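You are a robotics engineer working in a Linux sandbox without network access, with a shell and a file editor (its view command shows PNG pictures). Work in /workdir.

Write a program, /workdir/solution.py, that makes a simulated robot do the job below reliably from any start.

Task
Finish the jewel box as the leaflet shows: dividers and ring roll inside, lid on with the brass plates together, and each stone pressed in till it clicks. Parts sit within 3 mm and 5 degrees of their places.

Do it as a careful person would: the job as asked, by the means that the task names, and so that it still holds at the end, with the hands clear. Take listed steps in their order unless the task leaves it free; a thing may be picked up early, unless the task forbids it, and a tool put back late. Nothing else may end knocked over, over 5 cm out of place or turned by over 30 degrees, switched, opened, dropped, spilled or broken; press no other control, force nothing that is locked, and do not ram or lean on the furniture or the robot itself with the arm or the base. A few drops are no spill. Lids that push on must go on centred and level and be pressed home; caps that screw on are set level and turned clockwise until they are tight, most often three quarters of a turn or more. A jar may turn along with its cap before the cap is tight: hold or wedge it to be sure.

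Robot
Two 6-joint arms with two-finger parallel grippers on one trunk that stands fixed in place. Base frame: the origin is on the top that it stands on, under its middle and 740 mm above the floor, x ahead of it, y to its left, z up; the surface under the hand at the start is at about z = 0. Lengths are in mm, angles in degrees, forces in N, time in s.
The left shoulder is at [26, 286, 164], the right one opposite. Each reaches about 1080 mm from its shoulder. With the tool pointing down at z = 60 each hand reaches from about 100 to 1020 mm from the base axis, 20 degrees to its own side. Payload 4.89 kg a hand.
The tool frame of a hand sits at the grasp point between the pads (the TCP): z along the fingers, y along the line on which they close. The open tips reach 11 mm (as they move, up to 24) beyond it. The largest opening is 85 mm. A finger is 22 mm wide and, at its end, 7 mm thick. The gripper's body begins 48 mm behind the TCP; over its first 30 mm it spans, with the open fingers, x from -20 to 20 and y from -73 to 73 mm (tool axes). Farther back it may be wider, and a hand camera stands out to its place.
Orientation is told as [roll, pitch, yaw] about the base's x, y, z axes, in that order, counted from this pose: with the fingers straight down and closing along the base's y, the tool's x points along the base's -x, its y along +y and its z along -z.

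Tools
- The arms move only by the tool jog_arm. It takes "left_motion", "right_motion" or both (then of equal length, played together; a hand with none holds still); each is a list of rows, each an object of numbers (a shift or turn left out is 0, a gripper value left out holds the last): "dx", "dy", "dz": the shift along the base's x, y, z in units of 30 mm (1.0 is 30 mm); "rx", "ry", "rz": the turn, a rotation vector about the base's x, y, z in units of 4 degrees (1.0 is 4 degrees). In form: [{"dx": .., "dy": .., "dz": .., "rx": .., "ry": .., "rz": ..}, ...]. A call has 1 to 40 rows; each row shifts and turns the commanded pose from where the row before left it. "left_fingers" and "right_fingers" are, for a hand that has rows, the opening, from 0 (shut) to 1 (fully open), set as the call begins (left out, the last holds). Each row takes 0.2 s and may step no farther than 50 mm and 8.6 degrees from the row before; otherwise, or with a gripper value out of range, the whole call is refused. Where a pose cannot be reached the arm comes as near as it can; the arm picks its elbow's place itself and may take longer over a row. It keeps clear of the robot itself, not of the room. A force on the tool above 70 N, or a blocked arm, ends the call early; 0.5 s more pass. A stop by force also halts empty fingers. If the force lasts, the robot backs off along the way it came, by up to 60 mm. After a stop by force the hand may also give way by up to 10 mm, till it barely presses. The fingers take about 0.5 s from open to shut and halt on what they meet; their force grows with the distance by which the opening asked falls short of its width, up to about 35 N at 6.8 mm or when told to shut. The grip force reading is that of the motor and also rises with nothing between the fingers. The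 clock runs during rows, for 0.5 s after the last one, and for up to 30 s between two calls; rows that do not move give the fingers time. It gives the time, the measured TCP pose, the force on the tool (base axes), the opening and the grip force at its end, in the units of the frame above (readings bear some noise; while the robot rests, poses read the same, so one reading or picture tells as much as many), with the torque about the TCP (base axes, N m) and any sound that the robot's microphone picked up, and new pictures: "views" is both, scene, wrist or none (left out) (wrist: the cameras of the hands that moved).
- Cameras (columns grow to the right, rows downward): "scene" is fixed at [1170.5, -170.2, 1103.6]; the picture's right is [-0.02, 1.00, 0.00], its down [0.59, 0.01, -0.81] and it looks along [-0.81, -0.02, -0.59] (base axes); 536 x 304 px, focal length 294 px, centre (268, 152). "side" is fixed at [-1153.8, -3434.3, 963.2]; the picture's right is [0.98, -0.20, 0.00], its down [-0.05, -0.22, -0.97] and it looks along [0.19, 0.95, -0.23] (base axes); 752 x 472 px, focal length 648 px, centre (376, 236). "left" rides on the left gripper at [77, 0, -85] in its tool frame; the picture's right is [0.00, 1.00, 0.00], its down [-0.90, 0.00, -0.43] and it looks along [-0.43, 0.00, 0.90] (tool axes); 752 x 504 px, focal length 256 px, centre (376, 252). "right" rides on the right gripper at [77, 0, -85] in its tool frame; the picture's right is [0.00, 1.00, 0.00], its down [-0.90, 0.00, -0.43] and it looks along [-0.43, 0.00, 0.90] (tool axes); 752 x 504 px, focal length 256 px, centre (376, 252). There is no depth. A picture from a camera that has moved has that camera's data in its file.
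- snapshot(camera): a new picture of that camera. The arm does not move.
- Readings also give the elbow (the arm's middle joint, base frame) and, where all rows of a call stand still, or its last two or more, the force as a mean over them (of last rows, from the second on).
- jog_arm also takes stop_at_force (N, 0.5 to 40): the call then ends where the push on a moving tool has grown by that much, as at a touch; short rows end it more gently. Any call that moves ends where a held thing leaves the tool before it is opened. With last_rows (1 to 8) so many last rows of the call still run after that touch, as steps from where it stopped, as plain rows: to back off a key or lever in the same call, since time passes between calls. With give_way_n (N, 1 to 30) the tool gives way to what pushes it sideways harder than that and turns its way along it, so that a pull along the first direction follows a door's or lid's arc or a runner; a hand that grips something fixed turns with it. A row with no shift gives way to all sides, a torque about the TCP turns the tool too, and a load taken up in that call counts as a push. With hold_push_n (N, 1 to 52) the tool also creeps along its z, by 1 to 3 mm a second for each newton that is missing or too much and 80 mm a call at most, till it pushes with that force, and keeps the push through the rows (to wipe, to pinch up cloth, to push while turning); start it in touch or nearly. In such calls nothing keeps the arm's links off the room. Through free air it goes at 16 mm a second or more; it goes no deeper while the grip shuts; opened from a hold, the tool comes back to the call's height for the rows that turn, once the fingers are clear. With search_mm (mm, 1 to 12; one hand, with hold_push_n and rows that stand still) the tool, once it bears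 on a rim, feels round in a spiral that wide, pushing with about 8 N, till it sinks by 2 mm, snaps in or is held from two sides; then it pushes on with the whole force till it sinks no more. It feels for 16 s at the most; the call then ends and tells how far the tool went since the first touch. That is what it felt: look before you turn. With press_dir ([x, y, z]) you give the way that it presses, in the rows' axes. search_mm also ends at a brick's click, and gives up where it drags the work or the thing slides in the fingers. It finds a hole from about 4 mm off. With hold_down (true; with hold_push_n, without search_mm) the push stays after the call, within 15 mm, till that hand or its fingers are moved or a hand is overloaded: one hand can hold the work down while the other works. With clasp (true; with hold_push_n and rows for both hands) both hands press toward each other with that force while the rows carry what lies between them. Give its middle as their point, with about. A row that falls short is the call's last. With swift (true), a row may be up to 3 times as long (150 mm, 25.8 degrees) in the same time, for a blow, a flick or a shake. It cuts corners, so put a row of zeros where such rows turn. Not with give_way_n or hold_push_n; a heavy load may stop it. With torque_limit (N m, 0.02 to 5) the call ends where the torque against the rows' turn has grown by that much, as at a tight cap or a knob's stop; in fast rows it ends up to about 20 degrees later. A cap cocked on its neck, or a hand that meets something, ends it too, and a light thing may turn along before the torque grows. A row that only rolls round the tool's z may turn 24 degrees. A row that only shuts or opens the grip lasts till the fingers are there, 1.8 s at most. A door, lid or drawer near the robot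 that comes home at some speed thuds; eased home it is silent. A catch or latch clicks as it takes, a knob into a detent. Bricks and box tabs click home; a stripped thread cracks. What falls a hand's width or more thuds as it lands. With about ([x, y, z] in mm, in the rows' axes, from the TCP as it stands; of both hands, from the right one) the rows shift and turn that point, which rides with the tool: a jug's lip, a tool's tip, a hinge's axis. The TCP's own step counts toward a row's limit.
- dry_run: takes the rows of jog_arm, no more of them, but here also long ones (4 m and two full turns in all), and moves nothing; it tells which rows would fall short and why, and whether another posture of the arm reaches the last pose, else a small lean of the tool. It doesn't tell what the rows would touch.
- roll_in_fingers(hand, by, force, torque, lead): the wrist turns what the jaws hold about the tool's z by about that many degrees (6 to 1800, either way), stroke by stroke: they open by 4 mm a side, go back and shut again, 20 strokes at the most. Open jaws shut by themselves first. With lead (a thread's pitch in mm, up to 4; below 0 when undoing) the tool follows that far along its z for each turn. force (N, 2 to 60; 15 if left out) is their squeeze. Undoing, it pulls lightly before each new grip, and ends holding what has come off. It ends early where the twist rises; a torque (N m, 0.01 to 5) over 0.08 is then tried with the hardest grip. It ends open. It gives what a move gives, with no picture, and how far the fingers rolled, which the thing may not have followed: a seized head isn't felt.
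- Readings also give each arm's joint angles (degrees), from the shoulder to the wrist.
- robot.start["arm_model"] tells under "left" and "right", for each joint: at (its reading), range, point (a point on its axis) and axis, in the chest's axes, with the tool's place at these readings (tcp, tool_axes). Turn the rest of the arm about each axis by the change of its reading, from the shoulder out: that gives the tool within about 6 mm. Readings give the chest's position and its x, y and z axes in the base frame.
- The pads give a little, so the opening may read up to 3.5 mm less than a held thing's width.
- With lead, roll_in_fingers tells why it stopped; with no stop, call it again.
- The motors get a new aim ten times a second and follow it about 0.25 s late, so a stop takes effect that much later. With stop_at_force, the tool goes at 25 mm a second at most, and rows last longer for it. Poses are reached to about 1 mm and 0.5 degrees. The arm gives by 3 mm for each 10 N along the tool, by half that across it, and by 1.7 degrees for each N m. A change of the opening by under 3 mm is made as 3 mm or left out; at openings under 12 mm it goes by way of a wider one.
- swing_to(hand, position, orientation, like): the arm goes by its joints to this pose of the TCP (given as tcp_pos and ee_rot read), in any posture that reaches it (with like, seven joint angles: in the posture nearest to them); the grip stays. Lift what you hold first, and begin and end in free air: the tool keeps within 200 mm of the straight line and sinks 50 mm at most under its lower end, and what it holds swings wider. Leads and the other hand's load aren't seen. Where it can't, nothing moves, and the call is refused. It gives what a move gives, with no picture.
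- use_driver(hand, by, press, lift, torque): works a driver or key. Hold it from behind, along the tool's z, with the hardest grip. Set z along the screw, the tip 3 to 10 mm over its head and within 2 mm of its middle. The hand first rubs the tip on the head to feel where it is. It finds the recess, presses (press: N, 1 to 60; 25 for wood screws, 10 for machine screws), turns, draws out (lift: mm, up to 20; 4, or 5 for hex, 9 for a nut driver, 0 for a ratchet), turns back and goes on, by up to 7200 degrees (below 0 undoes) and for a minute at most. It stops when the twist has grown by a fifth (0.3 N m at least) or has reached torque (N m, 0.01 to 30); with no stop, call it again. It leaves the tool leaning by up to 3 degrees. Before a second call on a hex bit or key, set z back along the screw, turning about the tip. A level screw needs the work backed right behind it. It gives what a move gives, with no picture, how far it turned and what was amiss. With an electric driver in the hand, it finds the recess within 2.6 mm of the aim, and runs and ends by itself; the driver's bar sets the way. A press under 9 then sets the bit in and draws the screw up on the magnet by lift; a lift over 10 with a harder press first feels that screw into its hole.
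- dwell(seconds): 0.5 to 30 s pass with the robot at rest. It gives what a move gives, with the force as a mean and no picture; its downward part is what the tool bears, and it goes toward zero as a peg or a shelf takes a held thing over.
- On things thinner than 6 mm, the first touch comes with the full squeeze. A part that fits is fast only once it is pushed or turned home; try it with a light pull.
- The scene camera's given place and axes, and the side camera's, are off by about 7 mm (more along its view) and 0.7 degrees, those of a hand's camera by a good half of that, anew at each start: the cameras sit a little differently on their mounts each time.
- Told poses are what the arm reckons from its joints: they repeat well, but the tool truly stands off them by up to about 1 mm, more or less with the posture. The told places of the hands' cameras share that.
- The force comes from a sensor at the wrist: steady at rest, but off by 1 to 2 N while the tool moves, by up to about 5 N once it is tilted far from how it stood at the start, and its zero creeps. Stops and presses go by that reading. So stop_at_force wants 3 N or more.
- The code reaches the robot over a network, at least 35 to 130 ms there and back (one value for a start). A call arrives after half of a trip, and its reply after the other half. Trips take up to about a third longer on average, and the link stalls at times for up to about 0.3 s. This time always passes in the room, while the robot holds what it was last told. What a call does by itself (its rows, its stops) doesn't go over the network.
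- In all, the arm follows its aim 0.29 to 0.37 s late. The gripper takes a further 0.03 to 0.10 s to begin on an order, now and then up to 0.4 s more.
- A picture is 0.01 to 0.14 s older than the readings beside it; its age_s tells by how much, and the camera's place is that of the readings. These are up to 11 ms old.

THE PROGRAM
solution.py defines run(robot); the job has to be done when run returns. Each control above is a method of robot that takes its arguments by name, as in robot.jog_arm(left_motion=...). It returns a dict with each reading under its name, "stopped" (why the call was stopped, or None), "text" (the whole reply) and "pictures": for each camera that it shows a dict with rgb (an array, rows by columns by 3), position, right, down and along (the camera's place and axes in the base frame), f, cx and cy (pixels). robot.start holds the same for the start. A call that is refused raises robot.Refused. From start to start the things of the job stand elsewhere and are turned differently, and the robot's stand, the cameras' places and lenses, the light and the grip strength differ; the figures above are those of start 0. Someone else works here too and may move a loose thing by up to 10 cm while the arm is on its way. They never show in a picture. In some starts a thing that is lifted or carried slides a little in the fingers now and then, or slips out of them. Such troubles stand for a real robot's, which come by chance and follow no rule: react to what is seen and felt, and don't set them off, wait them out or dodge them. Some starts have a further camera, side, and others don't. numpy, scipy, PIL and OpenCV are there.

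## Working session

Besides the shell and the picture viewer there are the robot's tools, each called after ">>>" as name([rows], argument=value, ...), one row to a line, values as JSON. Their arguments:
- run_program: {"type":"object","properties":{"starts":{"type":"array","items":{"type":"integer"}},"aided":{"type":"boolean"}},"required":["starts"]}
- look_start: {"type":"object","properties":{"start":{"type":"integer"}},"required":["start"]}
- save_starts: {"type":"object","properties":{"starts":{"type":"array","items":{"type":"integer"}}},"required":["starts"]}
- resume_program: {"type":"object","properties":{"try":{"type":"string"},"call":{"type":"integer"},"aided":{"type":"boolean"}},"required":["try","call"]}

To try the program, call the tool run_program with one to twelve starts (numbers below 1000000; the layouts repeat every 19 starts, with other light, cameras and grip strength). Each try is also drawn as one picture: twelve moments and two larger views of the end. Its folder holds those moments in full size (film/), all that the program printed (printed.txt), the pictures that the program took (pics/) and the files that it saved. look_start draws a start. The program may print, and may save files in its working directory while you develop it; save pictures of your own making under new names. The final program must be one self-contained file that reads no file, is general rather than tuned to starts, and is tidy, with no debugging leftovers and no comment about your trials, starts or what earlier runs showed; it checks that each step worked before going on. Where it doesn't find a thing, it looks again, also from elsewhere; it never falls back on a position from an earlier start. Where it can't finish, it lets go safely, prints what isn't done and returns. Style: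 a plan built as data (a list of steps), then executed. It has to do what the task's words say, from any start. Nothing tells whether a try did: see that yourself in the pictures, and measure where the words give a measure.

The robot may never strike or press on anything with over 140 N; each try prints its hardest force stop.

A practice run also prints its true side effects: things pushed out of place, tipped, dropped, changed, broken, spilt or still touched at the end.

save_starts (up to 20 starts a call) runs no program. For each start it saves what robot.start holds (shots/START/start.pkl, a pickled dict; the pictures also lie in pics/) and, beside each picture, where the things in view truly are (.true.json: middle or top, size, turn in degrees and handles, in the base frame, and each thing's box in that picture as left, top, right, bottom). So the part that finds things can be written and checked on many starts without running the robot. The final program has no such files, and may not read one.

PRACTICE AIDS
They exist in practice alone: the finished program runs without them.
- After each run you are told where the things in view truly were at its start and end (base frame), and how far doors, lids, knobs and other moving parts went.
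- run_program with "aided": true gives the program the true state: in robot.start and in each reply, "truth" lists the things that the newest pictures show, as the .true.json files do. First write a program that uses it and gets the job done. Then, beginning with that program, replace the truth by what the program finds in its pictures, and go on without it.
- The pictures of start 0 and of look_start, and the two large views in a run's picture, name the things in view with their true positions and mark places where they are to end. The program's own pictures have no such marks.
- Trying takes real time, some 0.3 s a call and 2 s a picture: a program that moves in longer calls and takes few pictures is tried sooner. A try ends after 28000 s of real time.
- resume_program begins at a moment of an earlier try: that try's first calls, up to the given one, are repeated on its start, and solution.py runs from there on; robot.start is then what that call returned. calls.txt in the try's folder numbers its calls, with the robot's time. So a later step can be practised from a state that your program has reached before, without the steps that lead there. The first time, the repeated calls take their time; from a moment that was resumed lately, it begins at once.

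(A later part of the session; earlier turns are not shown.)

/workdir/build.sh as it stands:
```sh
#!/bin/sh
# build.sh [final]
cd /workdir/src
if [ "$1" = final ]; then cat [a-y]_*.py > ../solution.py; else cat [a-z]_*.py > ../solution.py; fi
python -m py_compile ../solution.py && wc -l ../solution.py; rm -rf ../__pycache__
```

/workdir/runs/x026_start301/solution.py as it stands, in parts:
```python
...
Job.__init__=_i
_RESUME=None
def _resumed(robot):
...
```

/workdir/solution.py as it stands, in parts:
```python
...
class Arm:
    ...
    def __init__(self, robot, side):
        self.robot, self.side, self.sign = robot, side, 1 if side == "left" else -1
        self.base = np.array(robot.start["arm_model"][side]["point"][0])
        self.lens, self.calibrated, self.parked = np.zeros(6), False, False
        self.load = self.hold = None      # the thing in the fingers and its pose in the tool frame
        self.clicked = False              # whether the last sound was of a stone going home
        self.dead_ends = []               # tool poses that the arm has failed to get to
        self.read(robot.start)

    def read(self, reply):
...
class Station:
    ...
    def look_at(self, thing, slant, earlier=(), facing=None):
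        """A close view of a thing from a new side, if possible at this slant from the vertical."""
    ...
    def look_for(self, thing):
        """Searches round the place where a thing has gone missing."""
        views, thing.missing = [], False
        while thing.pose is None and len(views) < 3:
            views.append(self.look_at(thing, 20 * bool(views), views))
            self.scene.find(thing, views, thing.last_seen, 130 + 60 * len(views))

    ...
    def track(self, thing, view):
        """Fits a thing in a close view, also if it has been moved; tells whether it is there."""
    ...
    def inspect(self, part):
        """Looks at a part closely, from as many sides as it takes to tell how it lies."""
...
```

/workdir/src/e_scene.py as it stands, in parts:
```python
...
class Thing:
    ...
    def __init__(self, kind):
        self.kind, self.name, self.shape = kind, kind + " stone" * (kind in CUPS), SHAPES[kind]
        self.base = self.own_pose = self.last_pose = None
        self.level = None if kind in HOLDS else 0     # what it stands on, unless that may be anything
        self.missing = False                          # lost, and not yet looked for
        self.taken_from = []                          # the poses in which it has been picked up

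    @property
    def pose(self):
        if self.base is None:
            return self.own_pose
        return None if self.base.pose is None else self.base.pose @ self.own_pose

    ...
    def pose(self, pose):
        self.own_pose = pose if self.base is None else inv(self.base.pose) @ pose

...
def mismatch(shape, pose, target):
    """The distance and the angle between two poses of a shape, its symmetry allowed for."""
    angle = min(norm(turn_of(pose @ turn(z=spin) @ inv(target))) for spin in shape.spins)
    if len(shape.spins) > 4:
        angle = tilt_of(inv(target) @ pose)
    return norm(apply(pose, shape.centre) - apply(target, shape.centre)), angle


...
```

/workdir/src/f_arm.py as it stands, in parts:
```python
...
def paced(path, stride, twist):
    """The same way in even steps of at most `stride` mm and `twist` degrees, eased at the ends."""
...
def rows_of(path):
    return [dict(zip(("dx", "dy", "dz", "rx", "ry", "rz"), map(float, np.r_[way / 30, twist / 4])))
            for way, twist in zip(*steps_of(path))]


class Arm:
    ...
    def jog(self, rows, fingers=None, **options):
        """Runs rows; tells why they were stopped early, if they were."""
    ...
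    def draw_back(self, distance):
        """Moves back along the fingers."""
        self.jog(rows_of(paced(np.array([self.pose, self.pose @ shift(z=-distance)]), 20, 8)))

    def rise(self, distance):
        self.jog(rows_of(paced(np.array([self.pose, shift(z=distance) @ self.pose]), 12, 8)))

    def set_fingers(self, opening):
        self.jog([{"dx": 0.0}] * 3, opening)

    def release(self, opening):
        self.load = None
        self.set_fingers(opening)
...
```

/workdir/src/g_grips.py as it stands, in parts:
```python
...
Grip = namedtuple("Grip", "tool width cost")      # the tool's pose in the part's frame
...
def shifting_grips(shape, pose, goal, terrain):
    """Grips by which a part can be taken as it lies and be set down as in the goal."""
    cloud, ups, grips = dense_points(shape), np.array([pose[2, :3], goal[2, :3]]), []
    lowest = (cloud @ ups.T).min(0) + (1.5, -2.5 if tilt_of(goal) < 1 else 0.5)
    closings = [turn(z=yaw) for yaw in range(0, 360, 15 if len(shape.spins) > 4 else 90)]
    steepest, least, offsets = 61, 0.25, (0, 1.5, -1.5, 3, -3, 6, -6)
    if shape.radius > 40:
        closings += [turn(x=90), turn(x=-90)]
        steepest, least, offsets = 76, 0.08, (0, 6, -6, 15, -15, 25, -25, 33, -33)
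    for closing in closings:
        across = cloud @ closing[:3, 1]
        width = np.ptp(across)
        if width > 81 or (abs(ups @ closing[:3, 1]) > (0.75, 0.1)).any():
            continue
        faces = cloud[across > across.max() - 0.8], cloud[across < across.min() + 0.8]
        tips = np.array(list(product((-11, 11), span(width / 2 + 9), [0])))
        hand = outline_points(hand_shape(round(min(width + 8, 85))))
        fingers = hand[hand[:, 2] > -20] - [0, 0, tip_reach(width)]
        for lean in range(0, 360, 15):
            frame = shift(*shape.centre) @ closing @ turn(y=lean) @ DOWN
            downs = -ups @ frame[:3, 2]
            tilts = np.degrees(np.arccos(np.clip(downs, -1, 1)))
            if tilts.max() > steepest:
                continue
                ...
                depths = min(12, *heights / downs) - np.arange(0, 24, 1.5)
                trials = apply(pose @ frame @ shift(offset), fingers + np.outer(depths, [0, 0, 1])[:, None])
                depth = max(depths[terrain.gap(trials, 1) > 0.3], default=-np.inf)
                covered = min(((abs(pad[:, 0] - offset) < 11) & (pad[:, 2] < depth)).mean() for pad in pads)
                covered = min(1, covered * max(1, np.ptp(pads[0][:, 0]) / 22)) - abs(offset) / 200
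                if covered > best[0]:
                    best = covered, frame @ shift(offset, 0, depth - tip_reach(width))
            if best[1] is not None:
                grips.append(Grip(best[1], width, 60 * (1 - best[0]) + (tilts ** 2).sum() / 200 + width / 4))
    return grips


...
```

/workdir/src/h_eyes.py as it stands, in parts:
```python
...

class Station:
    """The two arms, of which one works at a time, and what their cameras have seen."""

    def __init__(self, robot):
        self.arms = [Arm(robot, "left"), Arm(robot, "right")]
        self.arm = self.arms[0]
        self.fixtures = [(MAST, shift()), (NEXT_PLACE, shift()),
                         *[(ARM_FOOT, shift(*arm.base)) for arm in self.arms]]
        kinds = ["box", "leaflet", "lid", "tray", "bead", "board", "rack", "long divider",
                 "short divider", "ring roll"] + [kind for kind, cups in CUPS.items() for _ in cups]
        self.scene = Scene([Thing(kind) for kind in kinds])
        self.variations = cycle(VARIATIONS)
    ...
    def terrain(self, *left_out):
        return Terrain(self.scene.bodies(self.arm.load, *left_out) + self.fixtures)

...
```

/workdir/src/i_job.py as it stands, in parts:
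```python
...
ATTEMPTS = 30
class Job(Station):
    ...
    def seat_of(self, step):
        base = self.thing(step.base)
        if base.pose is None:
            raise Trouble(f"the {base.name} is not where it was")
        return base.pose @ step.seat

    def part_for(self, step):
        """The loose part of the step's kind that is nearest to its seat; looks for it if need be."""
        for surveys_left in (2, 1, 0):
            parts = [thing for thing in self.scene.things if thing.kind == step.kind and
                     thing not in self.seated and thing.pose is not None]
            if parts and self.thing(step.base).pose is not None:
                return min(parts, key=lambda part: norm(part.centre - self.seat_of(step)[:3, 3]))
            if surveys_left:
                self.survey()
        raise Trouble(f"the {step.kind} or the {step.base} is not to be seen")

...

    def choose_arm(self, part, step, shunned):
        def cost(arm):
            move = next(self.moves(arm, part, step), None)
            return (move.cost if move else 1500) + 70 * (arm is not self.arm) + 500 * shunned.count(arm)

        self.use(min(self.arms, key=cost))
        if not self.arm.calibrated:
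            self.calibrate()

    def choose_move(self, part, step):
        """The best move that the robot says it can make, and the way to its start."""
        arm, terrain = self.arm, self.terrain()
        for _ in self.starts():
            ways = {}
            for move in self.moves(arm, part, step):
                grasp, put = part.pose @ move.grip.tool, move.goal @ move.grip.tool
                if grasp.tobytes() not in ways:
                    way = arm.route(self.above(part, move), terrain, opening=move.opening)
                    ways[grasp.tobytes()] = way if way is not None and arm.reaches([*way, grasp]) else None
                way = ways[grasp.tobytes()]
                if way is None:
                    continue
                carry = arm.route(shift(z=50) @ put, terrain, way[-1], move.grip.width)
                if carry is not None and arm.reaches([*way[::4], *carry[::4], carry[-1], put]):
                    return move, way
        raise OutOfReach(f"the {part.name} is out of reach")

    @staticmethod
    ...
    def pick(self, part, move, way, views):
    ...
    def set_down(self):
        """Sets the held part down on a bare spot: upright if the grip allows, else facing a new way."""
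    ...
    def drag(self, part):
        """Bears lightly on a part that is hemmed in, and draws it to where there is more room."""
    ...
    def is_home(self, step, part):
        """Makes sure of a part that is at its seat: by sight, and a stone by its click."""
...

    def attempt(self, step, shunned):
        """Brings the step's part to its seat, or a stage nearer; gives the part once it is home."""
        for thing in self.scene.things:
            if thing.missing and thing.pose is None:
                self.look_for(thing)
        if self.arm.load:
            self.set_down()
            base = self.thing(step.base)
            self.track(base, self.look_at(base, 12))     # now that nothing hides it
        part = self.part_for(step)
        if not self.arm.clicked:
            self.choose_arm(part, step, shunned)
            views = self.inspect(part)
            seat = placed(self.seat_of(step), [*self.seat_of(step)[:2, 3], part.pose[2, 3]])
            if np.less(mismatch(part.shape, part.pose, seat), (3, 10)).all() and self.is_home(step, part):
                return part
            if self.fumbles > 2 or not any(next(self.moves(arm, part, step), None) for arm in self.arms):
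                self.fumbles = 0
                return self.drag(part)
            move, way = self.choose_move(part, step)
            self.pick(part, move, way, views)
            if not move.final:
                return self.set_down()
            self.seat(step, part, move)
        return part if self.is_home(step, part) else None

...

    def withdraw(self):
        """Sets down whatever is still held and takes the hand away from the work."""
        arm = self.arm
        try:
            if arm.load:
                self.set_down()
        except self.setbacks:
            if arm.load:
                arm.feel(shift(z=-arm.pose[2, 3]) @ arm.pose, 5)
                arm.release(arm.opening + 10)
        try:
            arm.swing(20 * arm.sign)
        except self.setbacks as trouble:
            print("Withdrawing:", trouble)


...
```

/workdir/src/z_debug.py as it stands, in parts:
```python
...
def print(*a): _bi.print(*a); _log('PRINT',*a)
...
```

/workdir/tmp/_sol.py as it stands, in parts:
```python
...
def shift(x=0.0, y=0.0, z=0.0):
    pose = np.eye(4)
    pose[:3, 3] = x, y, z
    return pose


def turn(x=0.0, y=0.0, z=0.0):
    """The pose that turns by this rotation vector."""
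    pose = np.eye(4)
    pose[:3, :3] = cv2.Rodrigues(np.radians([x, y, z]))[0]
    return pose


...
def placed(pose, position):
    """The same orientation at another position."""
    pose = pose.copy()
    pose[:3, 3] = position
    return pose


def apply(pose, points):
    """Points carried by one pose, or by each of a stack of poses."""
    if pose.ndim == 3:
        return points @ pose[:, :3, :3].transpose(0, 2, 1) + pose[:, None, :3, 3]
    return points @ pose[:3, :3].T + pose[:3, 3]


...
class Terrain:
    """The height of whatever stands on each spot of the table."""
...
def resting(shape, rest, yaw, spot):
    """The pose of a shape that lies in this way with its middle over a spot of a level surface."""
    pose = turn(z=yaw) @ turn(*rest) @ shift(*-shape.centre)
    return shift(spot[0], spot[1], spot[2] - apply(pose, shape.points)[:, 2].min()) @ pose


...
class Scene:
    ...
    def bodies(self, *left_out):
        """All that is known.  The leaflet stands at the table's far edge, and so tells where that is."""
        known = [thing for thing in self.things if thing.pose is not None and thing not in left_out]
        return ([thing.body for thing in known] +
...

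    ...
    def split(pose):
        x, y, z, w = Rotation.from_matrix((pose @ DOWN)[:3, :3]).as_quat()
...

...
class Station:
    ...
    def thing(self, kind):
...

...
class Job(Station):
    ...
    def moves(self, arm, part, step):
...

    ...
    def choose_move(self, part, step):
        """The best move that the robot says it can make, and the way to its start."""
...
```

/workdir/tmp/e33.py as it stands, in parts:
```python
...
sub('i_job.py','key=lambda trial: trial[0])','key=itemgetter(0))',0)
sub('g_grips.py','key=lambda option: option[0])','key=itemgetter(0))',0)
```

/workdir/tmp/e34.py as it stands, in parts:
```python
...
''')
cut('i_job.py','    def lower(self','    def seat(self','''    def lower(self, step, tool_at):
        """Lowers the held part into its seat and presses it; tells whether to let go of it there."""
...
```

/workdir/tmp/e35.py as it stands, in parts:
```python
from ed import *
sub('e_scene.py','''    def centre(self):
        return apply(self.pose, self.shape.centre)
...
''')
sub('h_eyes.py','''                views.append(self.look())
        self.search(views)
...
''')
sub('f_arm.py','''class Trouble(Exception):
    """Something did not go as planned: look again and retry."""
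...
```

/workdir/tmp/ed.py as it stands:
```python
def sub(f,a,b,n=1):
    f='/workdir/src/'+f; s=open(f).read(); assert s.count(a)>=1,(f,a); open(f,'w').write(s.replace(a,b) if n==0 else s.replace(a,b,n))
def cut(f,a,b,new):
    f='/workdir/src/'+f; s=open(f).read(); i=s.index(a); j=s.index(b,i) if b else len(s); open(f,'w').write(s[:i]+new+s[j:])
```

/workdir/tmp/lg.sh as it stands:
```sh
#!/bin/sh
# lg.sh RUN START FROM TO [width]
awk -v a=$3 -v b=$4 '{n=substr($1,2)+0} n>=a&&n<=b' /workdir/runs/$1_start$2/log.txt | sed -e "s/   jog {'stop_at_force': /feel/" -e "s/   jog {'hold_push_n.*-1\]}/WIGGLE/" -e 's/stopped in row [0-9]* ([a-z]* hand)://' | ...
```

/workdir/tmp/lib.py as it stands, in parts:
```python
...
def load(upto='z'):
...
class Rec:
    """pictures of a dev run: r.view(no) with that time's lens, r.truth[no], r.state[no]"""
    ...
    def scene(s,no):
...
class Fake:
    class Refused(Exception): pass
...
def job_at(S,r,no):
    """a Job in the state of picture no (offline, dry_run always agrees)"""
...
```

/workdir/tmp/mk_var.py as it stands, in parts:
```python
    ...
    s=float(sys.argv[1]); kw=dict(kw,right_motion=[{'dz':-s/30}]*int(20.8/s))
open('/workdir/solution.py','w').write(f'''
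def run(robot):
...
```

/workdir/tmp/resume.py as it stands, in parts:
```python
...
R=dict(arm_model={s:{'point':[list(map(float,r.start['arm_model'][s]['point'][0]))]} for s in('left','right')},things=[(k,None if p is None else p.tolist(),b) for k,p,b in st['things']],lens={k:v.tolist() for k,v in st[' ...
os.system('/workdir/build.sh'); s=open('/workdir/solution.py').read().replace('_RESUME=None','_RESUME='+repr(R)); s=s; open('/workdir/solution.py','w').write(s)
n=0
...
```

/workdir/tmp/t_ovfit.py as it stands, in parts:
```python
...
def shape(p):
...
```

```bash
cd /workdir/tmp; cat > t_foot.py <<'EOF'
"""coverage of stones lying against the mast's or an arm's foot"""
from lib import *
S=load(); r=Rec(S,(28,315)); no=max(r.pics)
class F(Fake):
    def jog_arm(s,**k): raise s.Refused('x')
def job():
    j=job_at(S,r,no)
    for t in j.scene.things:
        if t.kind=='tray' or t.kind=='bead': t.own_pose=None
    return j
j=job(); print([(t.kind,t.centre.round()) for t in j.scene.things if t.pose is not None and t.base is None])
j.starts=lambda:[0]
where=sys.argv[1]; g=np.random.default_rng(0)
centre,rad,angs={'mast':((0,0),48.5,range(-90,91,30)),'foot':(j.arms[1].base[:2],76.5,range(-30,121,30))}[where]
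for kind in sys.argv[2:]:
  part=j.thing(kind); part.base=None; step=next(s for s in S.PLAN if s.kind==kind)
  for rest in (S.UPRIGHT,S.UPSIDE_DOWN,S.ON_END):
    row=[]; t0=time.time()
    for ang in angs:
        cell=''
        for yaw in (0,35,70):
            d=np.array([np.cos(np.radians(ang)),np.sin(np.radians(ang)),0]); p=S.resting(part.shape,rest,ang+yaw,(0,0,0))
            p=S.shift(*(np.r_[centre,0]+d*(rad-(S.apply(p,part.shape.points)@d).min())))@p; part.own_pose=p; res='.'
            for a in j.arms:
                j.arm=a; a.pose=S.shift(300,0,250)@S.DOWN
                try: m,w=j.choose_move(part,step); res=a.side[0].upper() if m.final else a.side[0]; break
                except S.Trouble: 
                    if next(j.moves(a,part,step),None): res='?'
            cell+=res
        row.append(cell)
    print(kind,rest,row,round(time.time()-t0),'s',flush=True)
EOF
nproc; (OMP_NUM_THREADS=1 timeout 550 python t_foot.py mast square oval > o0.txt 2>&1 & OMP_NUM_THREADS=1 timeout 550 python t_foot.py foot square oval > o1.txt 2>&1; wait); cat o0.txt o1.txt
```

```text
2
[('leaflet', array([549., 131., 132.])), ('lid', array([159., 129.,  58.])), ('board', array([225., -89.,   3.])), ('rack', array([293., 300.,   6.])), ('square', array([134.,  96.,  91.]))]
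square (0, 0) ['l.r', 'l.r', 'l..', 'l..', 'r..', 'r.?', 'l.l'] 7 s
square (180, 0) ['l.r', 'l.l', 'lll', 'l.l', 'r..', 'rrr', 'l.l'] 5 s
square (0, 90) ['l..', 'l..', 'l..', 'l..', 'r..', 'r..', 'l..'] 5 s
oval (0, 0) ['l.r', 'l.l', 'l.l', 'l.l', 'r..', '..r', 'l.l'] 6 s
oval (180, 0) ['l.r', 'l.l', 'l.l', 'l.l', 'r..', '..r', 'l.l'] 5 s
oval (0, 90) ['ll.', 'll.', 'll.', 'l..', 'r..', '...', 'll.'] 4 s
[('leaflet', array([549., 131., 132.])), ('lid', array([159., 129.,  58.])), ('board', array([225., -89.,   3.])), ('rack', array([293., 300.,   6.])), ('square', array([134.,  96.,  91.]))]
square (0, 0) ['...', 'r..', 'r..', 'l..', 'l.l', '?..'] 7 s
square (180, 0) ['...', 'r.r', 'r.l', 'l.l', 'l.l', 'r.l'] 5 s
square (0, 90) ['...', 'r..', 'r..', 'l..', 'l..', 'r..'] 5 s
oval (0, 0) ['...', 'r.r', 'r.l', 'l.l', 'l.l', '?.l'] 6 s
oval (180, 0) ['...', 'r.r', 'r.l', 'l.l', 'l.l', '?.l'] 5 s
oval (0, 90) ['...', 'r..', 'r..', 'l..', 'l..', 'r..'] 4 s
```

```bash
cd /workdir/tmp; cat > e36.py <<'EOF'
from ed import *
sub('g_grips.py','''    """Grips by which a part can be taken as it lies and be set down as in the goal."""
''','''    """Grips by which a part can be taken as it lies and be set down as in the goal.

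    As a last resort the fingers close askew on a stone, which turns it square to them.
    """
''')
sub('g_grips.py','''    steepest, least, offsets = 61, 0.25, (0, 1.5, -1.5, 3, -3, 6, -6)
    if shape.radius > 40:
        closings += [turn(x=90), turn(x=-90)]
        steepest, least, offsets = 76, 0.08, (0, 6, -6, 15, -15, 25, -25, 33, -33)
    for closing in closings:
''','''    askew = [placed(inv(pose), 0) @ turn(z=yaw) for yaw in range(0, 360, 15)]
    steepest, least, offsets = 61, 0.25, (0, 1.5, -1.5, 3, -3, 6, -6)
    if shape.radius > 40:
        closings, askew = closings + [turn(x=90), turn(x=-90)], []
        steepest, least, offsets = 76, 0.08, (0, 6, -6, 15, -15, 25, -25, 33, -33)
    for closing, price in [*product(closings, [0]), *product(askew, [150])]:
''')
sub('g_grips.py','''        faces = cloud[across > across.max() - 0.8], cloud[across < across.min() + 0.8]
''','''        faces = [cloud[side > side.max() - (3 if price else 0.8)] for side in (across, -across)]
''')
sub('g_grips.py','''                grips.append(Grip(best[1], width, 60 * (1 - best[0]) + (tilts ** 2).sum() / 200 + width / 4))
''','''                cost = price + 60 * (1 - best[0]) + (tilts ** 2).sum() / 200 + width / 4
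                grips.append(Grip(best[1], width, cost))
''')
sub('h_eyes.py','''

class Station:
''','''

class Room(Terrain):
    """The terrain, and over it the bracket that juts out of the mast."""

    def gap(self, points, margin=0):
        x, y, z = np.moveaxis(points, -1, 0)
        at_bracket = (x < 72 + margin) & (abs(y) < 27 + margin) & (z > 90 - margin)
        return np.minimum(super().gap(points, margin), np.where(at_bracket, z - 110, np.inf).min(-1))


class Station:
''')
sub('h_eyes.py','return Terrain(self.scene.bodies(self.arm.load, *left_out) + self.fixtures)','return Room(self.scene.bodies(self.arm.load, *left_out) + self.fixtures)')
EOF
python e36.py; (OMP_NUM_THREADS=1 timeout 550 python t_foot.py mast square oval round > o0.txt 2>&1 & OMP_NUM_THREADS=1 timeout 550 python t_foot.py foot square oval round > o1.txt 2>&1; wait); tail -n +2 o0.txt o1.txt
```

```text
==> o0.txt <==
square (0, 0) ['lll', 'lll', 'lll', 'lll', 'r..', 'llr', 'lll'] 14 s
square (180, 0) ['lll', 'lll', 'lll', 'lll', 'r..', 'llr', 'lll'] 12 s
square (0, 90) ['lll', 'lll', 'lll', 'lll', '...', 'rll', 'lll'] 13 s
oval (0, 0) ['lll', 'lll', 'lll', 'lll', '...', '..r', 'lll'] 16 s
oval (180, 0) ['lll', 'lll', 'lll', 'lll', '...', '..r', 'lll'] 14 s
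oval (0, 90) ['lll', 'lll', 'lll', 'lll', '...', '.?l', 'lll'] 12 s
round (0, 0) ['lll', 'lll', 'lll', 'lll', '...', 'lll', 'lll'] 21 s
round (180, 0) ['lll', 'lll', 'lll', 'lll', '...', 'lll', 'lll'] 17 s
round (0, 90) ['lll', 'lll', 'lll', 'lll', '...', 'rll', 'lll'] 15 s

==> o1.txt <==
square (0, 0) ['..r', 'rrl', 'lll', 'lll', 'lll', '?ll'] 15 s
square (180, 0) ['rrr', 'lll', 'lll', 'lll', 'lll', 'r?l'] 11 s
square (0, 90) ['.rr', 'rll', 'rll', 'lll', 'lll', 'rll'] 12 s
oval (0, 0) ['..r', 'rrl', 'lll', 'lll', 'lll', 'l?l'] 14 s
oval (180, 0) ['rrr', 'lll', 'lll', 'lll', 'lll', 'l?l'] 12 s
oval (0, 90) ['.rr', 'rll', 'rll', 'lll', 'lll', 'rll'] 10 s
round (0, 0) ['r..', 'lll', 'lll', 'lll', 'lll', '?l?'] 23 s
round (180, 0) ['rrr', 'lll', 'lll', 'lll', 'lll', '?ll'] 14 s
round (0, 90) ['.rr', 'rll', 'lll', 'lll', 'lll', '???'] 18 s
```

```bash
cd /workdir/tmp; cat > e37.py <<'EOF'
from ed import *
sub('e_scene.py','''        self.taken_from = []                          # the poses in which it has been picked up
''','''        self.taken_from = []                          # the poses in which it has been picked up
        self.shunned = []                             # the arms that have failed to get to it
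''')
sub('i_job.py','''        """The loose part of the step's kind that is nearest to its seat; looks for it if need be."""
''','''        """The loose part of the step's kind that is nearest to its seat; looks for it if need be.

        A part that the arms keep failing to get to is left till later.
        """
''')
sub('i_job.py','''                return min(parts, key=lambda part: norm(part.centre - self.seat_of(step)[:3, 3]))
''','''                seat = self.seat_of(step)[:3, 3]
                return min(parts, key=lambda part: (len(part.shunned) // 6, norm(part.centre - seat)))
''')
sub('i_job.py','def choose_arm(self, part, step, shunned):','def choose_arm(self, part, step):')
sub('i_job.py','''            return (move.cost if move else 1500) + 70 * (arm is not self.arm) + 500 * shunned.count(arm)
''','''            return (move.cost if move else 1500) + 70 * (arm is not self.arm) + 500 * part.shunned.count(arm)
''')
sub('i_job.py','''                    return move, way
        raise OutOfReach''','''                    return move, way
        self.fumbles += 1
        raise OutOfReach''')
cut('i_job.py','    def attempt(self','    def withdraw(self','''    def recover(self, step):
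        """Looks for whatever has gone missing, and frees the hand."""
        for thing in self.scene.things:
            if thing.missing and thing.pose is None:
                self.look_for(thing)
        if self.arm.load:
            self.set_down()
            base = self.thing(step.base)
            self.track(base, self.look_at(base, 12))     # now that nothing hides it

    def attempt(self, step, part):
        """Brings a part to its seat, or a stage nearer; tells whether it is home."""
        if not self.arm.clicked:
            self.choose_arm(part, step)
            views = self.inspect(part)
            seat = placed(self.seat_of(step), [*self.seat_of(step)[:2, 3], part.pose[2, 3]])
            if np.less(mismatch(part.shape, part.pose, seat), (3, 10)).all() and self.is_home(step, part):
                return True
            if self.fumbles > 2 or not any(next(self.moves(arm, part, step), None) for arm in self.arms):
                self.fumbles = 0
                self.drag(part)
                return False
            move, way = self.choose_move(part, step)
            self.pick(part, move, way, views)
            if not move.final:
                self.set_down()
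                return False
            self.seat(step, part, move)
        return self.is_home(step, part)

    def perform(self, step):
        """Tries a step till it has worked; tells whether it has."""
        self.doubts = self.fumbles = 0
        for arm in self.arms:
            arm.clicked = False
        for _ in range(ATTEMPTS):
            part = None
            try:
                self.recover(step)
                part = self.part_for(step)
                if self.attempt(step, part):
                    self.seated.append(part)
                    return True
            except self.setbacks as trouble:
                print(f"{step.kind}: {trouble}")
                if part and isinstance(trouble, OutOfReach):
                    part.shunned.append(self.arm)
        return False

''')
EOF
python e37.py; cd ..; awk 'length>110' src/[a-y]_*.py; cat > tmp/res410.py <<'EOF'
from lib import *
import os
S=load(); r=Rec(S,(28,315)); st=r.state[max(r.pics)]; th=[]
for k,p,b in st['things']:
    if k=='lid': p=S.shift(161,127,35)@S.turn(z=4)
    if k=='square': p=b=None
    th.append((k,None if p is None else p.tolist(),b))
R=dict(arm_model={s:{'point':[list(map(float,r.start['arm_model'][s]['point'][0]))]} for s in('left','right')},things=th,lens={k:[0.]*6 for k in('left','right')},side='right',step=8,upto=10)
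os.system('/workdir/build.sh'); s=open('/workdir/solution.py').read().replace('_RESUME=None','_RESUME='+repr(R)); open('/workdir/solution.py','w').write(s)
print([(k,b) for k,p,b in th])
EOF
cd tmp; python res410.py
```

```text
2208 ../solution.py
[('box', 2), ('leaflet', None), ('lid', None), ('tray', None), ('bead', None), ('board', None), ('rack', None), ('long divider', 0), ('short divider', 0), ('ring roll', 0), ('oval', 2), ('oval', 2), ('round', 2), ('round', 2), ('square', None), ('square', None)]
```

>>> resume_program(try="041_start410", call=314, aided=true)

```text
start 410: the program ran to its end; ended at 942 s after 531 calls; force stops 0; side effects: none; picture: runs/043_start410/film.png
truly, at the start (base frame, mm): jewel box middle [161.0, 128.0, 21.0], turned 3.0 degrees; short divider middle [267.0, 293.0, 17.0], turned -72.0 degrees; long divider middle [317.0, 309.0, 17.0], turned -72.0 degrees; ring roll middle [384.0, 123.0, 12.0], turned -41.0 degrees; jewel box lid middle [377.0, -51.0, 23.0], turned -112.0 degrees; oval stone middle [101.0, -33.0, 8.0], turned -170.0 degrees; oval stone middle [98.0, -236.0, 8.0], turned 53.0 degrees; round stone middle [348.0, -215.0, 8.0], turned 76.0 degrees; round stone middle [426.0, 240.0, 8.0], turned -50.0 degrees; leaflet middle [567.0, 130.0, 133.0], turned -90.0 degrees; divider rack middle [292.0, 301.0, 6.0], turned -72.0 degrees
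truly, at the end (base frame, mm): jewel box middle [161.0, 127.0, 21.0], turned 4.0 degrees; short divider middle [138.0, 126.0, 21.0], turned -86.0 degrees; long divider middle [160.0, 128.0, 21.0], turned 4.0 degrees; ring roll middle [185.0, 154.0, 20.0], turned 4.0 degrees; jewel box lid middle [161.0, 127.0, 58.0], turned 4.0 degrees; oval stone middle [216.0, 130.0, 60.0], turned -176.0 degrees; oval stone middle [106.0, 123.0, 60.0], turned 5.0 degrees; round stone middle [132.0, 157.0, 60.0], turned 88.0 degrees; round stone middle [186.0, 160.0, 60.0], turned -79.0 degrees; square stone middle [101.0, -164.0, 7.0], turned 171.0 degrees; square stone middle [28.0, -49.0, 7.0], turned -65.0 degrees; stone board middle [223.0, -90.0, 3.0], turned -90.0 degrees; divider rack middle [292.0, 301.0, 6.0], turned -72.0 degrees
square: the square stone is out of reach
square: the fingers missed the square stone
square: the fingers missed the square stone
square: there is no clear way for the hand
square: the square stone is out of reach
square: the arm fell short
square: the arm fell short
square: the arm fell short
square: the arm fell short
square: the arm fell short
square: the arm fell short
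square: the arm fell short
square: the arm fell short
square: the arm fell short
square: the arm fell short
square: the arm fell short
square: the arm fell short
square: the arm fell short
square: the arm fell short
square: the arm fell short
square: the arm fell short
square: the arm fell short
square: the arm fell short
square: the arm fell short
square: the arm fell short
square: the arm fell short
square: the arm fell short
square: the arm fell short
square: the arm fell short
square: the arm fell short
square: the arm fell short
square: the arm fell short
square: the arm fell short
square: the arm fell short
square: the arm fell short
square: the arm fell short
square: the arm fell short
square: the arm fell short
square: the arm fell short
square: the arm fell short
square: the arm fell short
square: the arm fell short
square: the arm fell short
square: the arm fell short
square: the arm fell short
square: the arm fell short
square: the arm fell short
square: the arm fell short
square: the arm fell short
square: the arm fell short
square: the arm fell short
square: the arm fell short
square: the arm fell short
square: the arm fell short
square: the arm fell short
square: the arm fell short
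square: the arm fell short
square: the arm fell short
square: the arm fell short
square: the arm fell short
[False, False]
Withdrawing: the arm fell short
```

```bash
cd /workdir/tmp; ./lg.sh 043 410 0 165 230 | head -90
```

```text
[25 p8 t520] calibrate right [-1.15  1.61  3.41 -0.09  0.06 -0.44] [161.4, 126.7, 21.0] y3.7 T0.0 ERR [0.4, -0.3, -0.0] y-0.3 trueT0
[25 p8 t520] settle lid v4 [   0.49 2013.78] [161.4, 126.6, 58.0] y3.6 T0.0 ERR [0.4, -0.4, -0.0] y-0.4 trueT0
[25 p8 t520] find bead v4 False None
[25 p8 t520] settle board v4 [0.52  inf] [224.6, -92.1, 3.0] y90.0 T0.0 ERR [1.6, -2.1, -0.0] y-0.0 trueT0
[25 p8 t520] settle rack v4 [0.72  inf] [292.5, 301.2, 6.0] y107.8 T0.0 ERR [0.5, 0.2, 0.0] y-0.2 trueT0
[28 p9 t531] settle square v1 [ 0.32 50.55] [31.9, -48.9, 7.0] y-3.4 T0.0 ERR [-0.1, 1.1, -0.0] y-1.4 trueT0
[31 p10 t535] settle square v2 [  0.43 195.21] [31.5, -48.4, 7.0] y-3.1 T0.0 ERR [-0.5, 1.6, 0.0] y-1.1 trueT0
[33 p10 t541] PRINT square: the square stone is out of reach
[49 p14 t576] calibrate left [-0.57 -2.76 -2.91 -0.31  0.22  0.08] [161.1, 126.3, 21.0] y3.4 T0.0 ERR [0.1, -0.7, 0.0] y-0.6 trueT0
[52 p15 t584] settle square v1 [  0.63 270.42] [29.9, -49.1, 7.0] y-1.5 T0.0 ERR [-2.1, 0.9, 0.0] y0.5 trueT0
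[55 p16 t588] settle square v2 [  0.43 175.43] [29.7, -50.0, 7.0] y73.6 T0.0 ERR [-2.3, 0.0, 0.0] y-14.4 trueT0
[57 p16 t588] choose_move square left cost 449 final False open 41 tooltilt 45
[59 p17 t593] refit square 0.43 [30.0, -49.4, 7.0] y73.6 T0.0 ERR [-2.0, 0.6, 0.0] y-14.4 trueT0
[60 p17 t596] feel8} [37.9, -63.6, 26.7] F [1.7, -1.0, -1.0] w 40.5   
[63 p17 t602] PRINT square: the fingers missed the square stone
[66 p18 t604] find square v1 True [28.7, -47.8, 7.0] y7.8 T0.0 ERR [-0.3, 1.2, 0.0] y4.8 trueT0
[69 p19 t608] settle square v1 [  0.57 138.65] [28.4, -47.8, 7.0] y4.5 T0.0 ERR [-0.6, 1.2, 0.0] y1.5 trueT0
[72 p20 t611] settle square v2 [  0.44 389.83] [28.2, -48.7, 7.0] y3.7 T0.0 ERR [-0.8, 0.3, 0.0] y0.7 trueT0
[74 p20 t611] choose_move square left cost 461 final False open 41 tooltilt 30
[76 p21 t616] refit square 0.59 [28.7, -47.8, 7.0] y3.0 T0.0 ERR [-0.3, 1.2, 0.0] y-0.0 trueT0
[78 p21 t620] feel8} [34.6, -58.3, 28.5] F [1.9, -0.2, -0.3] w 40.5   
[82 p21 t626] PRINT square: the fingers missed the square stone
[85 p22 t629] find square v1 True [26.7, -46.7, 7.0] y28.6 T0.0 ERR [-1.3, 2.3, 0.0] y7.6 trueT0
[88 p23 t632] settle square v1 [  0.56 139.3 ] [27.2, -48.0, 7.0] y18.8 T0.0 ERR [-0.8, 1.0, 0.0] y-2.2 trueT0
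[91 p24 t636] settle square v2 [  0.49 325.31] [27.0, -48.2, 7.0] y19.9 T0.0 ERR [-1.0, 0.8, 0.0] y-1.1 trueT0
[94 p24 t644] PRINT square: there is no clear way for the hand
[101 p25 t664] settle square v1 [ 0.6  92.15] [28.3, -48.2, 7.0] y20.4 T0.0 ERR [0.3, 0.8, 0.0] y-0.6 trueT0
[104 p26 t667] settle square v2 [  0.41 176.32] [26.6, -48.7, 7.0] y20.0 T0.0 ERR [-1.4, 0.3, 0.0] y-1.0 trueT0
[106 p26 t675] PRINT square: the square stone is out of reach
[113 p27 t696] settle square v1 [ 0.39 19.35] [31.1, -50.7, 7.0] y20.1 T180.0 ERR [3.1, -1.7, -0.0] y-0.9 trueT0
[116 p28 t700] settle square v2 [ 0.22 40.77] [29.8, -49.9, 7.0] y41.0 T180.0 ERR [1.8, -0.9, -0.0] y20.0 trueT0
[119 p29 t704] settle square v3 [ 0.3  88.59] [30.0, -50.4, 7.0] y27.4 T180.0 ERR [2.0, -1.4, -0.0] y6.4 trueT0
[122 p30 t709] settle square v4 [ 0.26 63.4 ] [26.6, -48.4, 7.0] y22.1 T0.0 ERR [-1.4, 0.6, 0.0] y1.1 trueT0
[124 p30 t709] choose_move square left cost 462 final False open 39 tooltilt 30
[126 p31 t715] refit square 0.57 [27.0, -48.3, 7.0] y21.8 T0.0 ERR [-1.0, 0.7, 0.0] y0.8 trueT0
[128 p31 t719] feel8} [33.4, -61.5, 29.0] F [1.2, -0.5, 0.1] w 38.8   
[131 p31 t722]    dry left hand would fall short: row 1, 2, 3, 4, 5, 6, 7, 8 (row 1: the arm would meet the robot's body; short by 38.0 mm and 0.0 degrees; another posture of the arm reaches t
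[132 p31 t722]    dry left hand would fall short: row 1, 2, 3, 4, 5, 6, 7, 8 (row 1: the arm would meet the robot's body; short by 40.0 mm and 0.0 degrees; another posture of the arm reaches t
[133 p31 t722]    dry left hand would fall short: row 1, 2, 3, 4, 5, 6, 7, 8, 10, 11, 12, 13, 14, 15, 16, 17, 18, 19, 20, 21, 22, 23, 24, 25, 26, 27, 28, 29, 30, 31, 32, 33, 34, 35, 36, 37, 38
[134 p31 t722]    dry left hand would fall short: row 1, 2, 3, 4, 5, 6, 7, 8, 9, 10, 11, 12, 13, 14, 15, 16, 17, 18, 19, 20, 21, 22, 23, 24, 25, 26, 27, 28, 29, 30, 31, 32, 33, 34, 35, 36, 37,
[137 p31 t726] PRINT square: the arm fell short
[138 p31 t726]    dry left hand would fall short: row 1, 2, 3, 4, 5, 6, 7, 8 (row 1: the arm would meet the robot's body; short by 38.0 mm and 0.0 degrees; another posture of the arm reaches t
[139 p31 t726]    dry left hand would fall short: row 1, 2, 3, 4, 5, 6, 7, 8 (row 1: the arm would meet the robot's body; short by 41.0 mm and 0.0 degrees; another posture of the arm reaches t
[140 p31 t726]    dry left hand would fall short: row 1, 2, 3, 4, 5, 6, 7, 8, 10, 11, 12, 13, 14, 15, 16, 17, 18, 19, 20, 21, 22, 23, 24, 25, 26, 27, 28, 29, 30, 31, 32, 33, 34, 35, 36, 37, 38
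[141 p31 t726]    dry left hand would fall short: row 1, 2, 3, 4, 5, 6, 7, 8, 9, 10, 11, 12, 13, 14, 15, 16, 17, 18, 19, 20, 21, 22, 23, 24, 25, 26, 27, 28, 29, 30, 31, 32, 33, 34, 35, 36, 37,
[144 p31 t729] PRINT square: the arm fell short
[145 p31 t729]    dry left hand would fall short: row 1, 2, 3, 4, 5, 6, 7, 8 (row 1: the arm would meet the robot's body; short by 38.0 mm and 0.0 degrees; another posture of the arm reaches t
[146 p31 t729]    dry left hand would fall short: row 1, 2, 3, 4, 5, 6, 7, 8 (row 1: the arm would meet the robot's body; short by 41.0 mm and 0.0 degrees; another posture of the arm reaches t
[147 p31 t729]    dry left hand would fall short: row 1, 2, 3, 4, 5, 6, 7, 8, 10, 11, 12, 13, 14, 15, 16, 17, 18, 19, 20, 21, 22, 23, 24, 25, 26, 27, 28, 29, 30, 31, 32, 33, 34, 35, 36, 37, 38
[148 p31 t729]    dry left hand would fall short: row 1, 2, 3, 4, 5, 6, 7, 8, 9, 10, 11, 12, 13, 14, 15, 16, 17, 18, 19, 20, 21, 22, 23, 24, 25, 26, 27, 28, 29, 30, 31, 32, 33, 34, 35, 36, 37,
[151 p31 t733] PRINT square: the arm fell short
[152 p31 t733]    dry left hand would fall short: row 1, 2, 3, 4, 5, 6, 7, 8 (row 1: the arm would meet the robot's body; short by 38.0 mm and 0.0 degrees; another posture of the arm reaches t
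[153 p31 t733]    dry left hand would fall short: row 1, 2, 3, 4, 5, 6, 7, 8 (row 1: the arm would meet the robot's body; short by 41.0 mm and 0.0 degrees; another posture of the arm reaches t
[154 p31 t733]    dry left hand would fall short: row 1, 2, 3, 4, 5, 6, 7, 8, 10, 11, 12, 13, 14, 15, 16, 17, 18, 19, 20, 21, 22, 23, 24, 25, 26, 27, 28, 29, 30, 31, 32, 33, 34, 35, 36, 37, 38
[155 p31 t733]    dry left hand would fall short: row 1, 2, 3, 4, 5, 6, 7, 8, 9, 10, 11, 12, 13, 14, 15, 16, 17, 18, 19, 20, 21, 22, 23, 24, 25, 26, 27, 28, 29, 30, 31, 32, 33, 34, 35, 36, 37,
[158 p31 t737] PRINT square: the arm fell short
[159 p31 t737]    dry left hand would fall short: row 1, 2, 3, 4, 5, 6, 7, 8 (row 1: the arm would meet the robot's body; short by 38.0 mm and 0.0 degrees; another posture of the arm reaches t
[160 p31 t737]    dry left hand would fall short: row 1, 2, 3, 4, 5, 6, 7, 8 (row 1: the arm would meet the robot's body; short by 41.0 mm and 0.0 degrees; another posture of the arm reaches t
[161 p31 t737]    dry left hand would fall short: row 1, 2, 3, 4, 5, 6, 7, 8, 10, 11, 12, 13, 14, 15, 16, 17, 18, 19, 20, 21, 22, 23, 24, 25, 26, 27, 28, 29, 30, 31, 32, 33, 34, 35, 36, 37, 38
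[162 p31 t737]    dry left hand would fall short: row 1, 2, 3, 4, 5, 6, 7, 8, 9, 10, 11, 12, 13, 14, 15, 16, 17, 18, 19, 20, 21, 22, 23, 24, 25, 26, 27, 28, 29, 30, 31, 32, 33, 34, 35, 36, 37,
[165 p31 t741] PRINT square: the arm fell short
```

```bash
cd /workdir/tmp; cat > t_x.py <<'EOF'
from lib import *
st,rec=pickle.load(open(f'/workdir/runs/{sys.argv[1]}/rec.pkl','rb'))
rec=[r for r in rec if isinstance(r[2],dict)]
for i in eval(sys.argv[2]):
    n,kw,r=rec[i-1]
    if n=='jog_arm':
        h='left' if 'left_motion' in kw else 'right'; rows=kw[h+'_motion']
        print(i,'jog',np.round([30*sum(x.get(k,0) for x in rows) for k in('dx','dy','dz')],1),{k:round(v,2) if isinstance(v,float) else v for k,v in kw.items() if 'motion' not in k},r[h+'_tcp_pos'],r[h+'_ee_rot'],'w',r[h+'_width'],'F',r[h+'_wrist_force'],r[h+'_joint angles'] if len(sys.argv)>3 else '',r['stopped'],[l for l in r['text'].split('\n') if 'short' in l or 'body' in l])
    elif n=='dry_run': print(i,'dry',r['text'][:330])
EOF
python t_x.py 043_start410 "[*range(60,64),*range(77,83),*range(127,138)]" j
```

```text
60 jog [-12.8  22.6 -25.4] {'stop_at_force': 8} [37.9, -63.6, 26.7] [0.1, -45.0, 119.8] w 40.5 F [1.7, -1.0, -1.0] [72.1, 34.9, 0.0, 93.7, 84.2, 81.5, -171.6] None []
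61 jog [0. 0. 0.] {'left_fingers': 0.0} [40.3, -68.9, 31.7] [0.3, -44.7, 119.6] w 0.0 F [6.2, -10.7, 12.7] [72.0, 34.9, 0.0, 92.7, 83.6, 81.6, -171.7] None []
62 jog [0. 0. 0.] {'left_fingers': 0.48} [40.6, -69.3, 32.1] [0.3, -44.7, 119.6] w 40.8 F [1.7, 0.0, -0.8] [72.0, 34.9, 0.0, 92.6, 83.5, 81.6, -171.7] None []
63 jog [ 14.1 -24.4  28.4] {} [52.1, -87.8, 55.5] [0.3, -44.7, 119.6] w 40.8 F [0.8, 0.0, -0.7] [71.6, 35.3, 0.0, 87.7, 78.9, 81.9, -172.0] None []
77 jog [0.5 0.8 0.3] {} [44.0, -74.1, 59.8] [-0.1, -29.9, 119.2] w 40.8 F [1.2, -0.3, 0.0] [73.1, 25.3, 0.0, 100.6, 96.6, 84.0, -169.3] None []
78 jog [ -9.1  15.3 -31. ] {'stop_at_force': 8} [34.6, -58.3, 28.5] [0.1, -30.4, 119.1] w 40.5 F [1.9, -0.2, -0.3] [73.4, 26.3, 0.0, 104.8, 101.4, 83.6, -169.1] None []
79 jog [ 0.3 -0.5  0.3] {} [34.0, -59.0, 28.6] [-0.1, -29.9, 119.3] w 40.8 F [1.5, -0.1, -0.1] [73.6, 26.2, 0.0, 104.9, 101.8, 83.8, -168.8] None []
80 jog [0. 0. 0.] {'left_fingers': 0.0} [36.3, -62.0, 33.1] [-0.2, -29.7, 119.3] w 17.2 F [3.8, -4.3, 10.3] [73.5, 26.0, 0.0, 104.3, 101.2, 83.9, -168.8] None []
81 jog [0. 0. 0.] {'left_fingers': 0.48} [36.3, -62.0, 33.1] [-0.2, -29.7, 119.4] w 40.8 F [1.4, 0.2, -1.1] [73.5, 26.0, 0.0, 104.3, 101.2, 83.9, -168.8] None []
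82 jog [  9.6 -17.3  34.7] {} [44.5, -76.8, 63.8] [-0.2, -29.7, 119.4] w 40.8 F [1.1, -0.2, -0.8] [73.1, 25.1, 0.0, 100.1, 96.1, 84.1, -169.1] None []
127 jog [0.5 0.2 0.4] {} [43.2, -75.9, 60.7] [0.3, -29.9, 119.5] w 38.8 F [0.8, 0.3, -0.6] [73.0, 25.3, 0.0, 100.4, 96.4, 83.5, -169.1] None []
128 jog [ -9.1  15.1 -31.8] {'stop_at_force': 8} [33.4, -61.5, 29.0] [0.3, -29.9, 119.5] w 38.8 F [1.2, -0.5, 0.1] [73.5, 26.3, 0.0, 104.7, 101.8, 83.3, -168.6] None []
129 jog [0. 0. 0.] {'left_fingers': 0.0} [33.6, -61.6, 29.3] [0.2, -29.9, 119.6] w 19.6 F [1.4, -0.2, 0.8] [73.5, 26.3, 0.0, 104.7, 101.7, 83.3, -168.6] None []
130 jog [ 0.  0. 18.] {} [33.6, -61.2, 35.3] [0.2, -30.0, 119.6] w 19.6 F [1.3, -0.4, -0.6] [73.5, 25.8, 0.0, 104.4, 100.9, 83.3, -168.7] None ["left hand out of reach, approached as far as the arm can: row 2 (row 2: the arm would meet the robot's body; short by 7.0 mm and 0.0 degrees)"]
131 dry left hand would fall short: row 1, 2, 3, 4, 5, 6, 7, 8 (row 1: the arm would meet the robot's body; short by 38.0 mm and 0.0 degrees; another posture of the arm reaches the last pose)
132 dry left hand would fall short: row 1, 2, 3, 4, 5, 6, 7, 8 (row 1: the arm would meet the robot's body; short by 40.0 mm and 0.0 degrees; another posture of the arm reaches the last pose)
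133 dry left hand would fall short: row 1, 2, 3, 4, 5, 6, 7, 8, 10, 11, 12, 13, 14, 15, 16, 17, 18, 19, 20, 21, 22, 23, 24, 25, 26, 27, 28, 29, 30, 31, 32, 33, 34, 35, 36, 37, 38 (row 1: the arm would meet the robot's body; short by 47.0 mm and 0.0 degrees; another posture of the arm reaches the last pose)
134 dry left hand would fall short: row 1, 2, 3, 4, 5, 6, 7, 8, 9, 10, 11, 12, 13, 14, 15, 16, 17, 18, 19, 20, 21, 22, 23, 24, 25, 26, 27, 28, 29, 30, 31, 32, 33, 34, 35, 36, 37, 38 (row 1: the arm would meet the robot's body; short by 59.0 mm and 0.0 degrees; another posture of the arm reaches the last pose)
135 jog [358.8 178.  304.7] {} [33.6, -61.3, 35.3] [0.3, -29.9, 119.6] w 19.6 F [1.3, -0.6, -0.6] [73.5, 25.8, 0.0, 104.4, 100.9, 83.3, -168.7] None ["left hand out of reach, approached as far as the arm can: row 1 (row 1: the arm would meet the robot's body; short by 10.0 mm and 0.0 degrees)"]
136 jog [ 75.4 113.    0. ] {} [34.1, -60.5, 35.2] [0.2, -29.9, 119.6] w 19.6 F [1.0, -0.4, -0.5] [73.4, 25.7, 0.0, 104.6, 101.0, 83.3, -168.7] None ["left hand out of reach, approached as far as the arm can: row 1 (row 1: the arm would meet the robot's body; short by 14.0 mm and 6.0 degrees)"]
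137 jog [ 0.  0. 40.] {} [34.0, -60.5, 35.2] [0.3, -29.9, 119.6] w 19.6 F [1.2, -0.6, -0.6] [73.4, 25.7, 0.0, 104.6, 101.0, 83.3, -168.7] None ["left hand out of reach, approached as far as the arm can: row 1 (row 1: the arm would meet the robot's body; short by 4.0 mm and 0.0 degrees)"]
```

```bash
cd /workdir/tmp; cat > e38.py <<'EOF'
from ed import *
cut('f_arm.py','    def rise(self','    def set_fingers','''    def rise(self, distance):
        """Moves straight up or, where the robot's own body is in the way, back along the fingers."""
        goal = shift(z=distance) @ self.pose
        self.jog(rows_of(paced(np.array([self.pose, goal]), 12, 8)))
        if (goal - self.pose)[2, 3] > 0.55 * distance:
            self.draw_back(distance)

''')
EOF
python e38.py; python res410.py >/dev/null; cat > t_rise.py <<'EOF'
from lib import *
sh=[]
for f in sorted(glob.glob('/workdir/runs/03[9]_start*/rec.pkl')+glob.glob('/workdir/runs/029_start*/rec.pkl')):
    st,rec=pickle.load(open(f,'rb')); last={}
    for n,kw,r in rec:
        if n!='jog_arm' or not isinstance(r,dict): continue
        h='left' if 'left_motion' in kw else 'right'; d=np.array([30*sum(x.get(k,0) for x in kw[h+'_motion']) for k in('dx','dy','dz')])
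        if h in last and abs(d[:2]).max()<1e-6 and d[2]>10 and len(kw)==1: sh.append((round(1-(r[h+'_tcp_pos'][2]-last[h])/d[2],2),round(d[2])))
        last[h]=r[h+'_tcp_pos'][2]
print(len(sh),sorted(sh)[-12:])
EOF
python t_rise.py
```

```text
397 [(np.float64(0.04), 18), (np.float64(0.05), 10), (np.float64(0.05), 18), (np.float64(0.05), 18), (np.float64(0.06), 10), (np.float64(0.06), 18), (np.float64(0.06), 18), (np.float64(0.06), 18), (np.float64(0.06), 18), (np.float64(0.07), 18), (np.float64(0.09), 18), (np.float64(0.1), 18)]
```

>>> resume_program(try="041_start410", call=314, aided=true)

```text
start 410: the program ran to its end; ended at 1297 s after 443 calls; force stops 1, the hardest at 70 N; side effects: none; picture: runs/044_start410/film.png
truly, at the start (base frame, mm): jewel box middle [161.0, 128.0, 21.0], turned 3.0 degrees; short divider middle [267.0, 293.0, 17.0], turned -72.0 degrees; long divider middle [317.0, 309.0, 17.0], turned -72.0 degrees; ring roll middle [384.0, 123.0, 12.0], turned -41.0 degrees; jewel box lid middle [377.0, -51.0, 23.0], turned -112.0 degrees; oval stone middle [101.0, -33.0, 8.0], turned -170.0 degrees; oval stone middle [98.0, -236.0, 8.0], turned 53.0 degrees; round stone middle [348.0, -215.0, 8.0], turned 76.0 degrees; round stone middle [426.0, 240.0, 8.0], turned -50.0 degrees; leaflet middle [567.0, 130.0, 133.0], turned -90.0 degrees; divider rack middle [292.0, 301.0, 6.0], turned -72.0 degrees
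truly, at the end (base frame, mm): jewel box middle [161.0, 127.0, 21.0], turned 4.0 degrees; jewel box lid middle [161.0, 127.0, 58.0], turned 4.0 degrees; oval stone middle [216.0, 130.0, 60.0], turned -177.0 degrees; oval stone middle [106.0, 123.0, 60.0], turned 4.0 degrees; round stone middle [132.0, 157.0, 60.0], turned 88.0 degrees; round stone middle [186.0, 160.0, 60.0], turned -79.0 degrees; square stone middle [190.0, 97.0, 59.0], turned -176.0 degrees; square stone middle [136.0, 93.0, 59.0], turned 3.0 degrees
square: the square stone is out of reach
square: the fingers missed the square stone
square: there is no clear way for the hand
square: there is no clear way for the hand
square: there is no clear way for the hand
square: the square stone is out of reach
square: the fingers missed the square stone
square: the fingers missed the square stone
square: there is no clear way for the hand
square: the fingers missed the square stone
square: there is no clear way for the hand
square: the fingers missed the square stone
square: there is no clear way for the hand
square: the fingers missed the square stone
square: the fingers missed the square stone
square: there is no clear way for the hand
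square: the square stone is out of reach
square: there is no clear way for the hand
square: the square stone is out of reach
square: the square stone slipped out of the fingers
[True, True]
```

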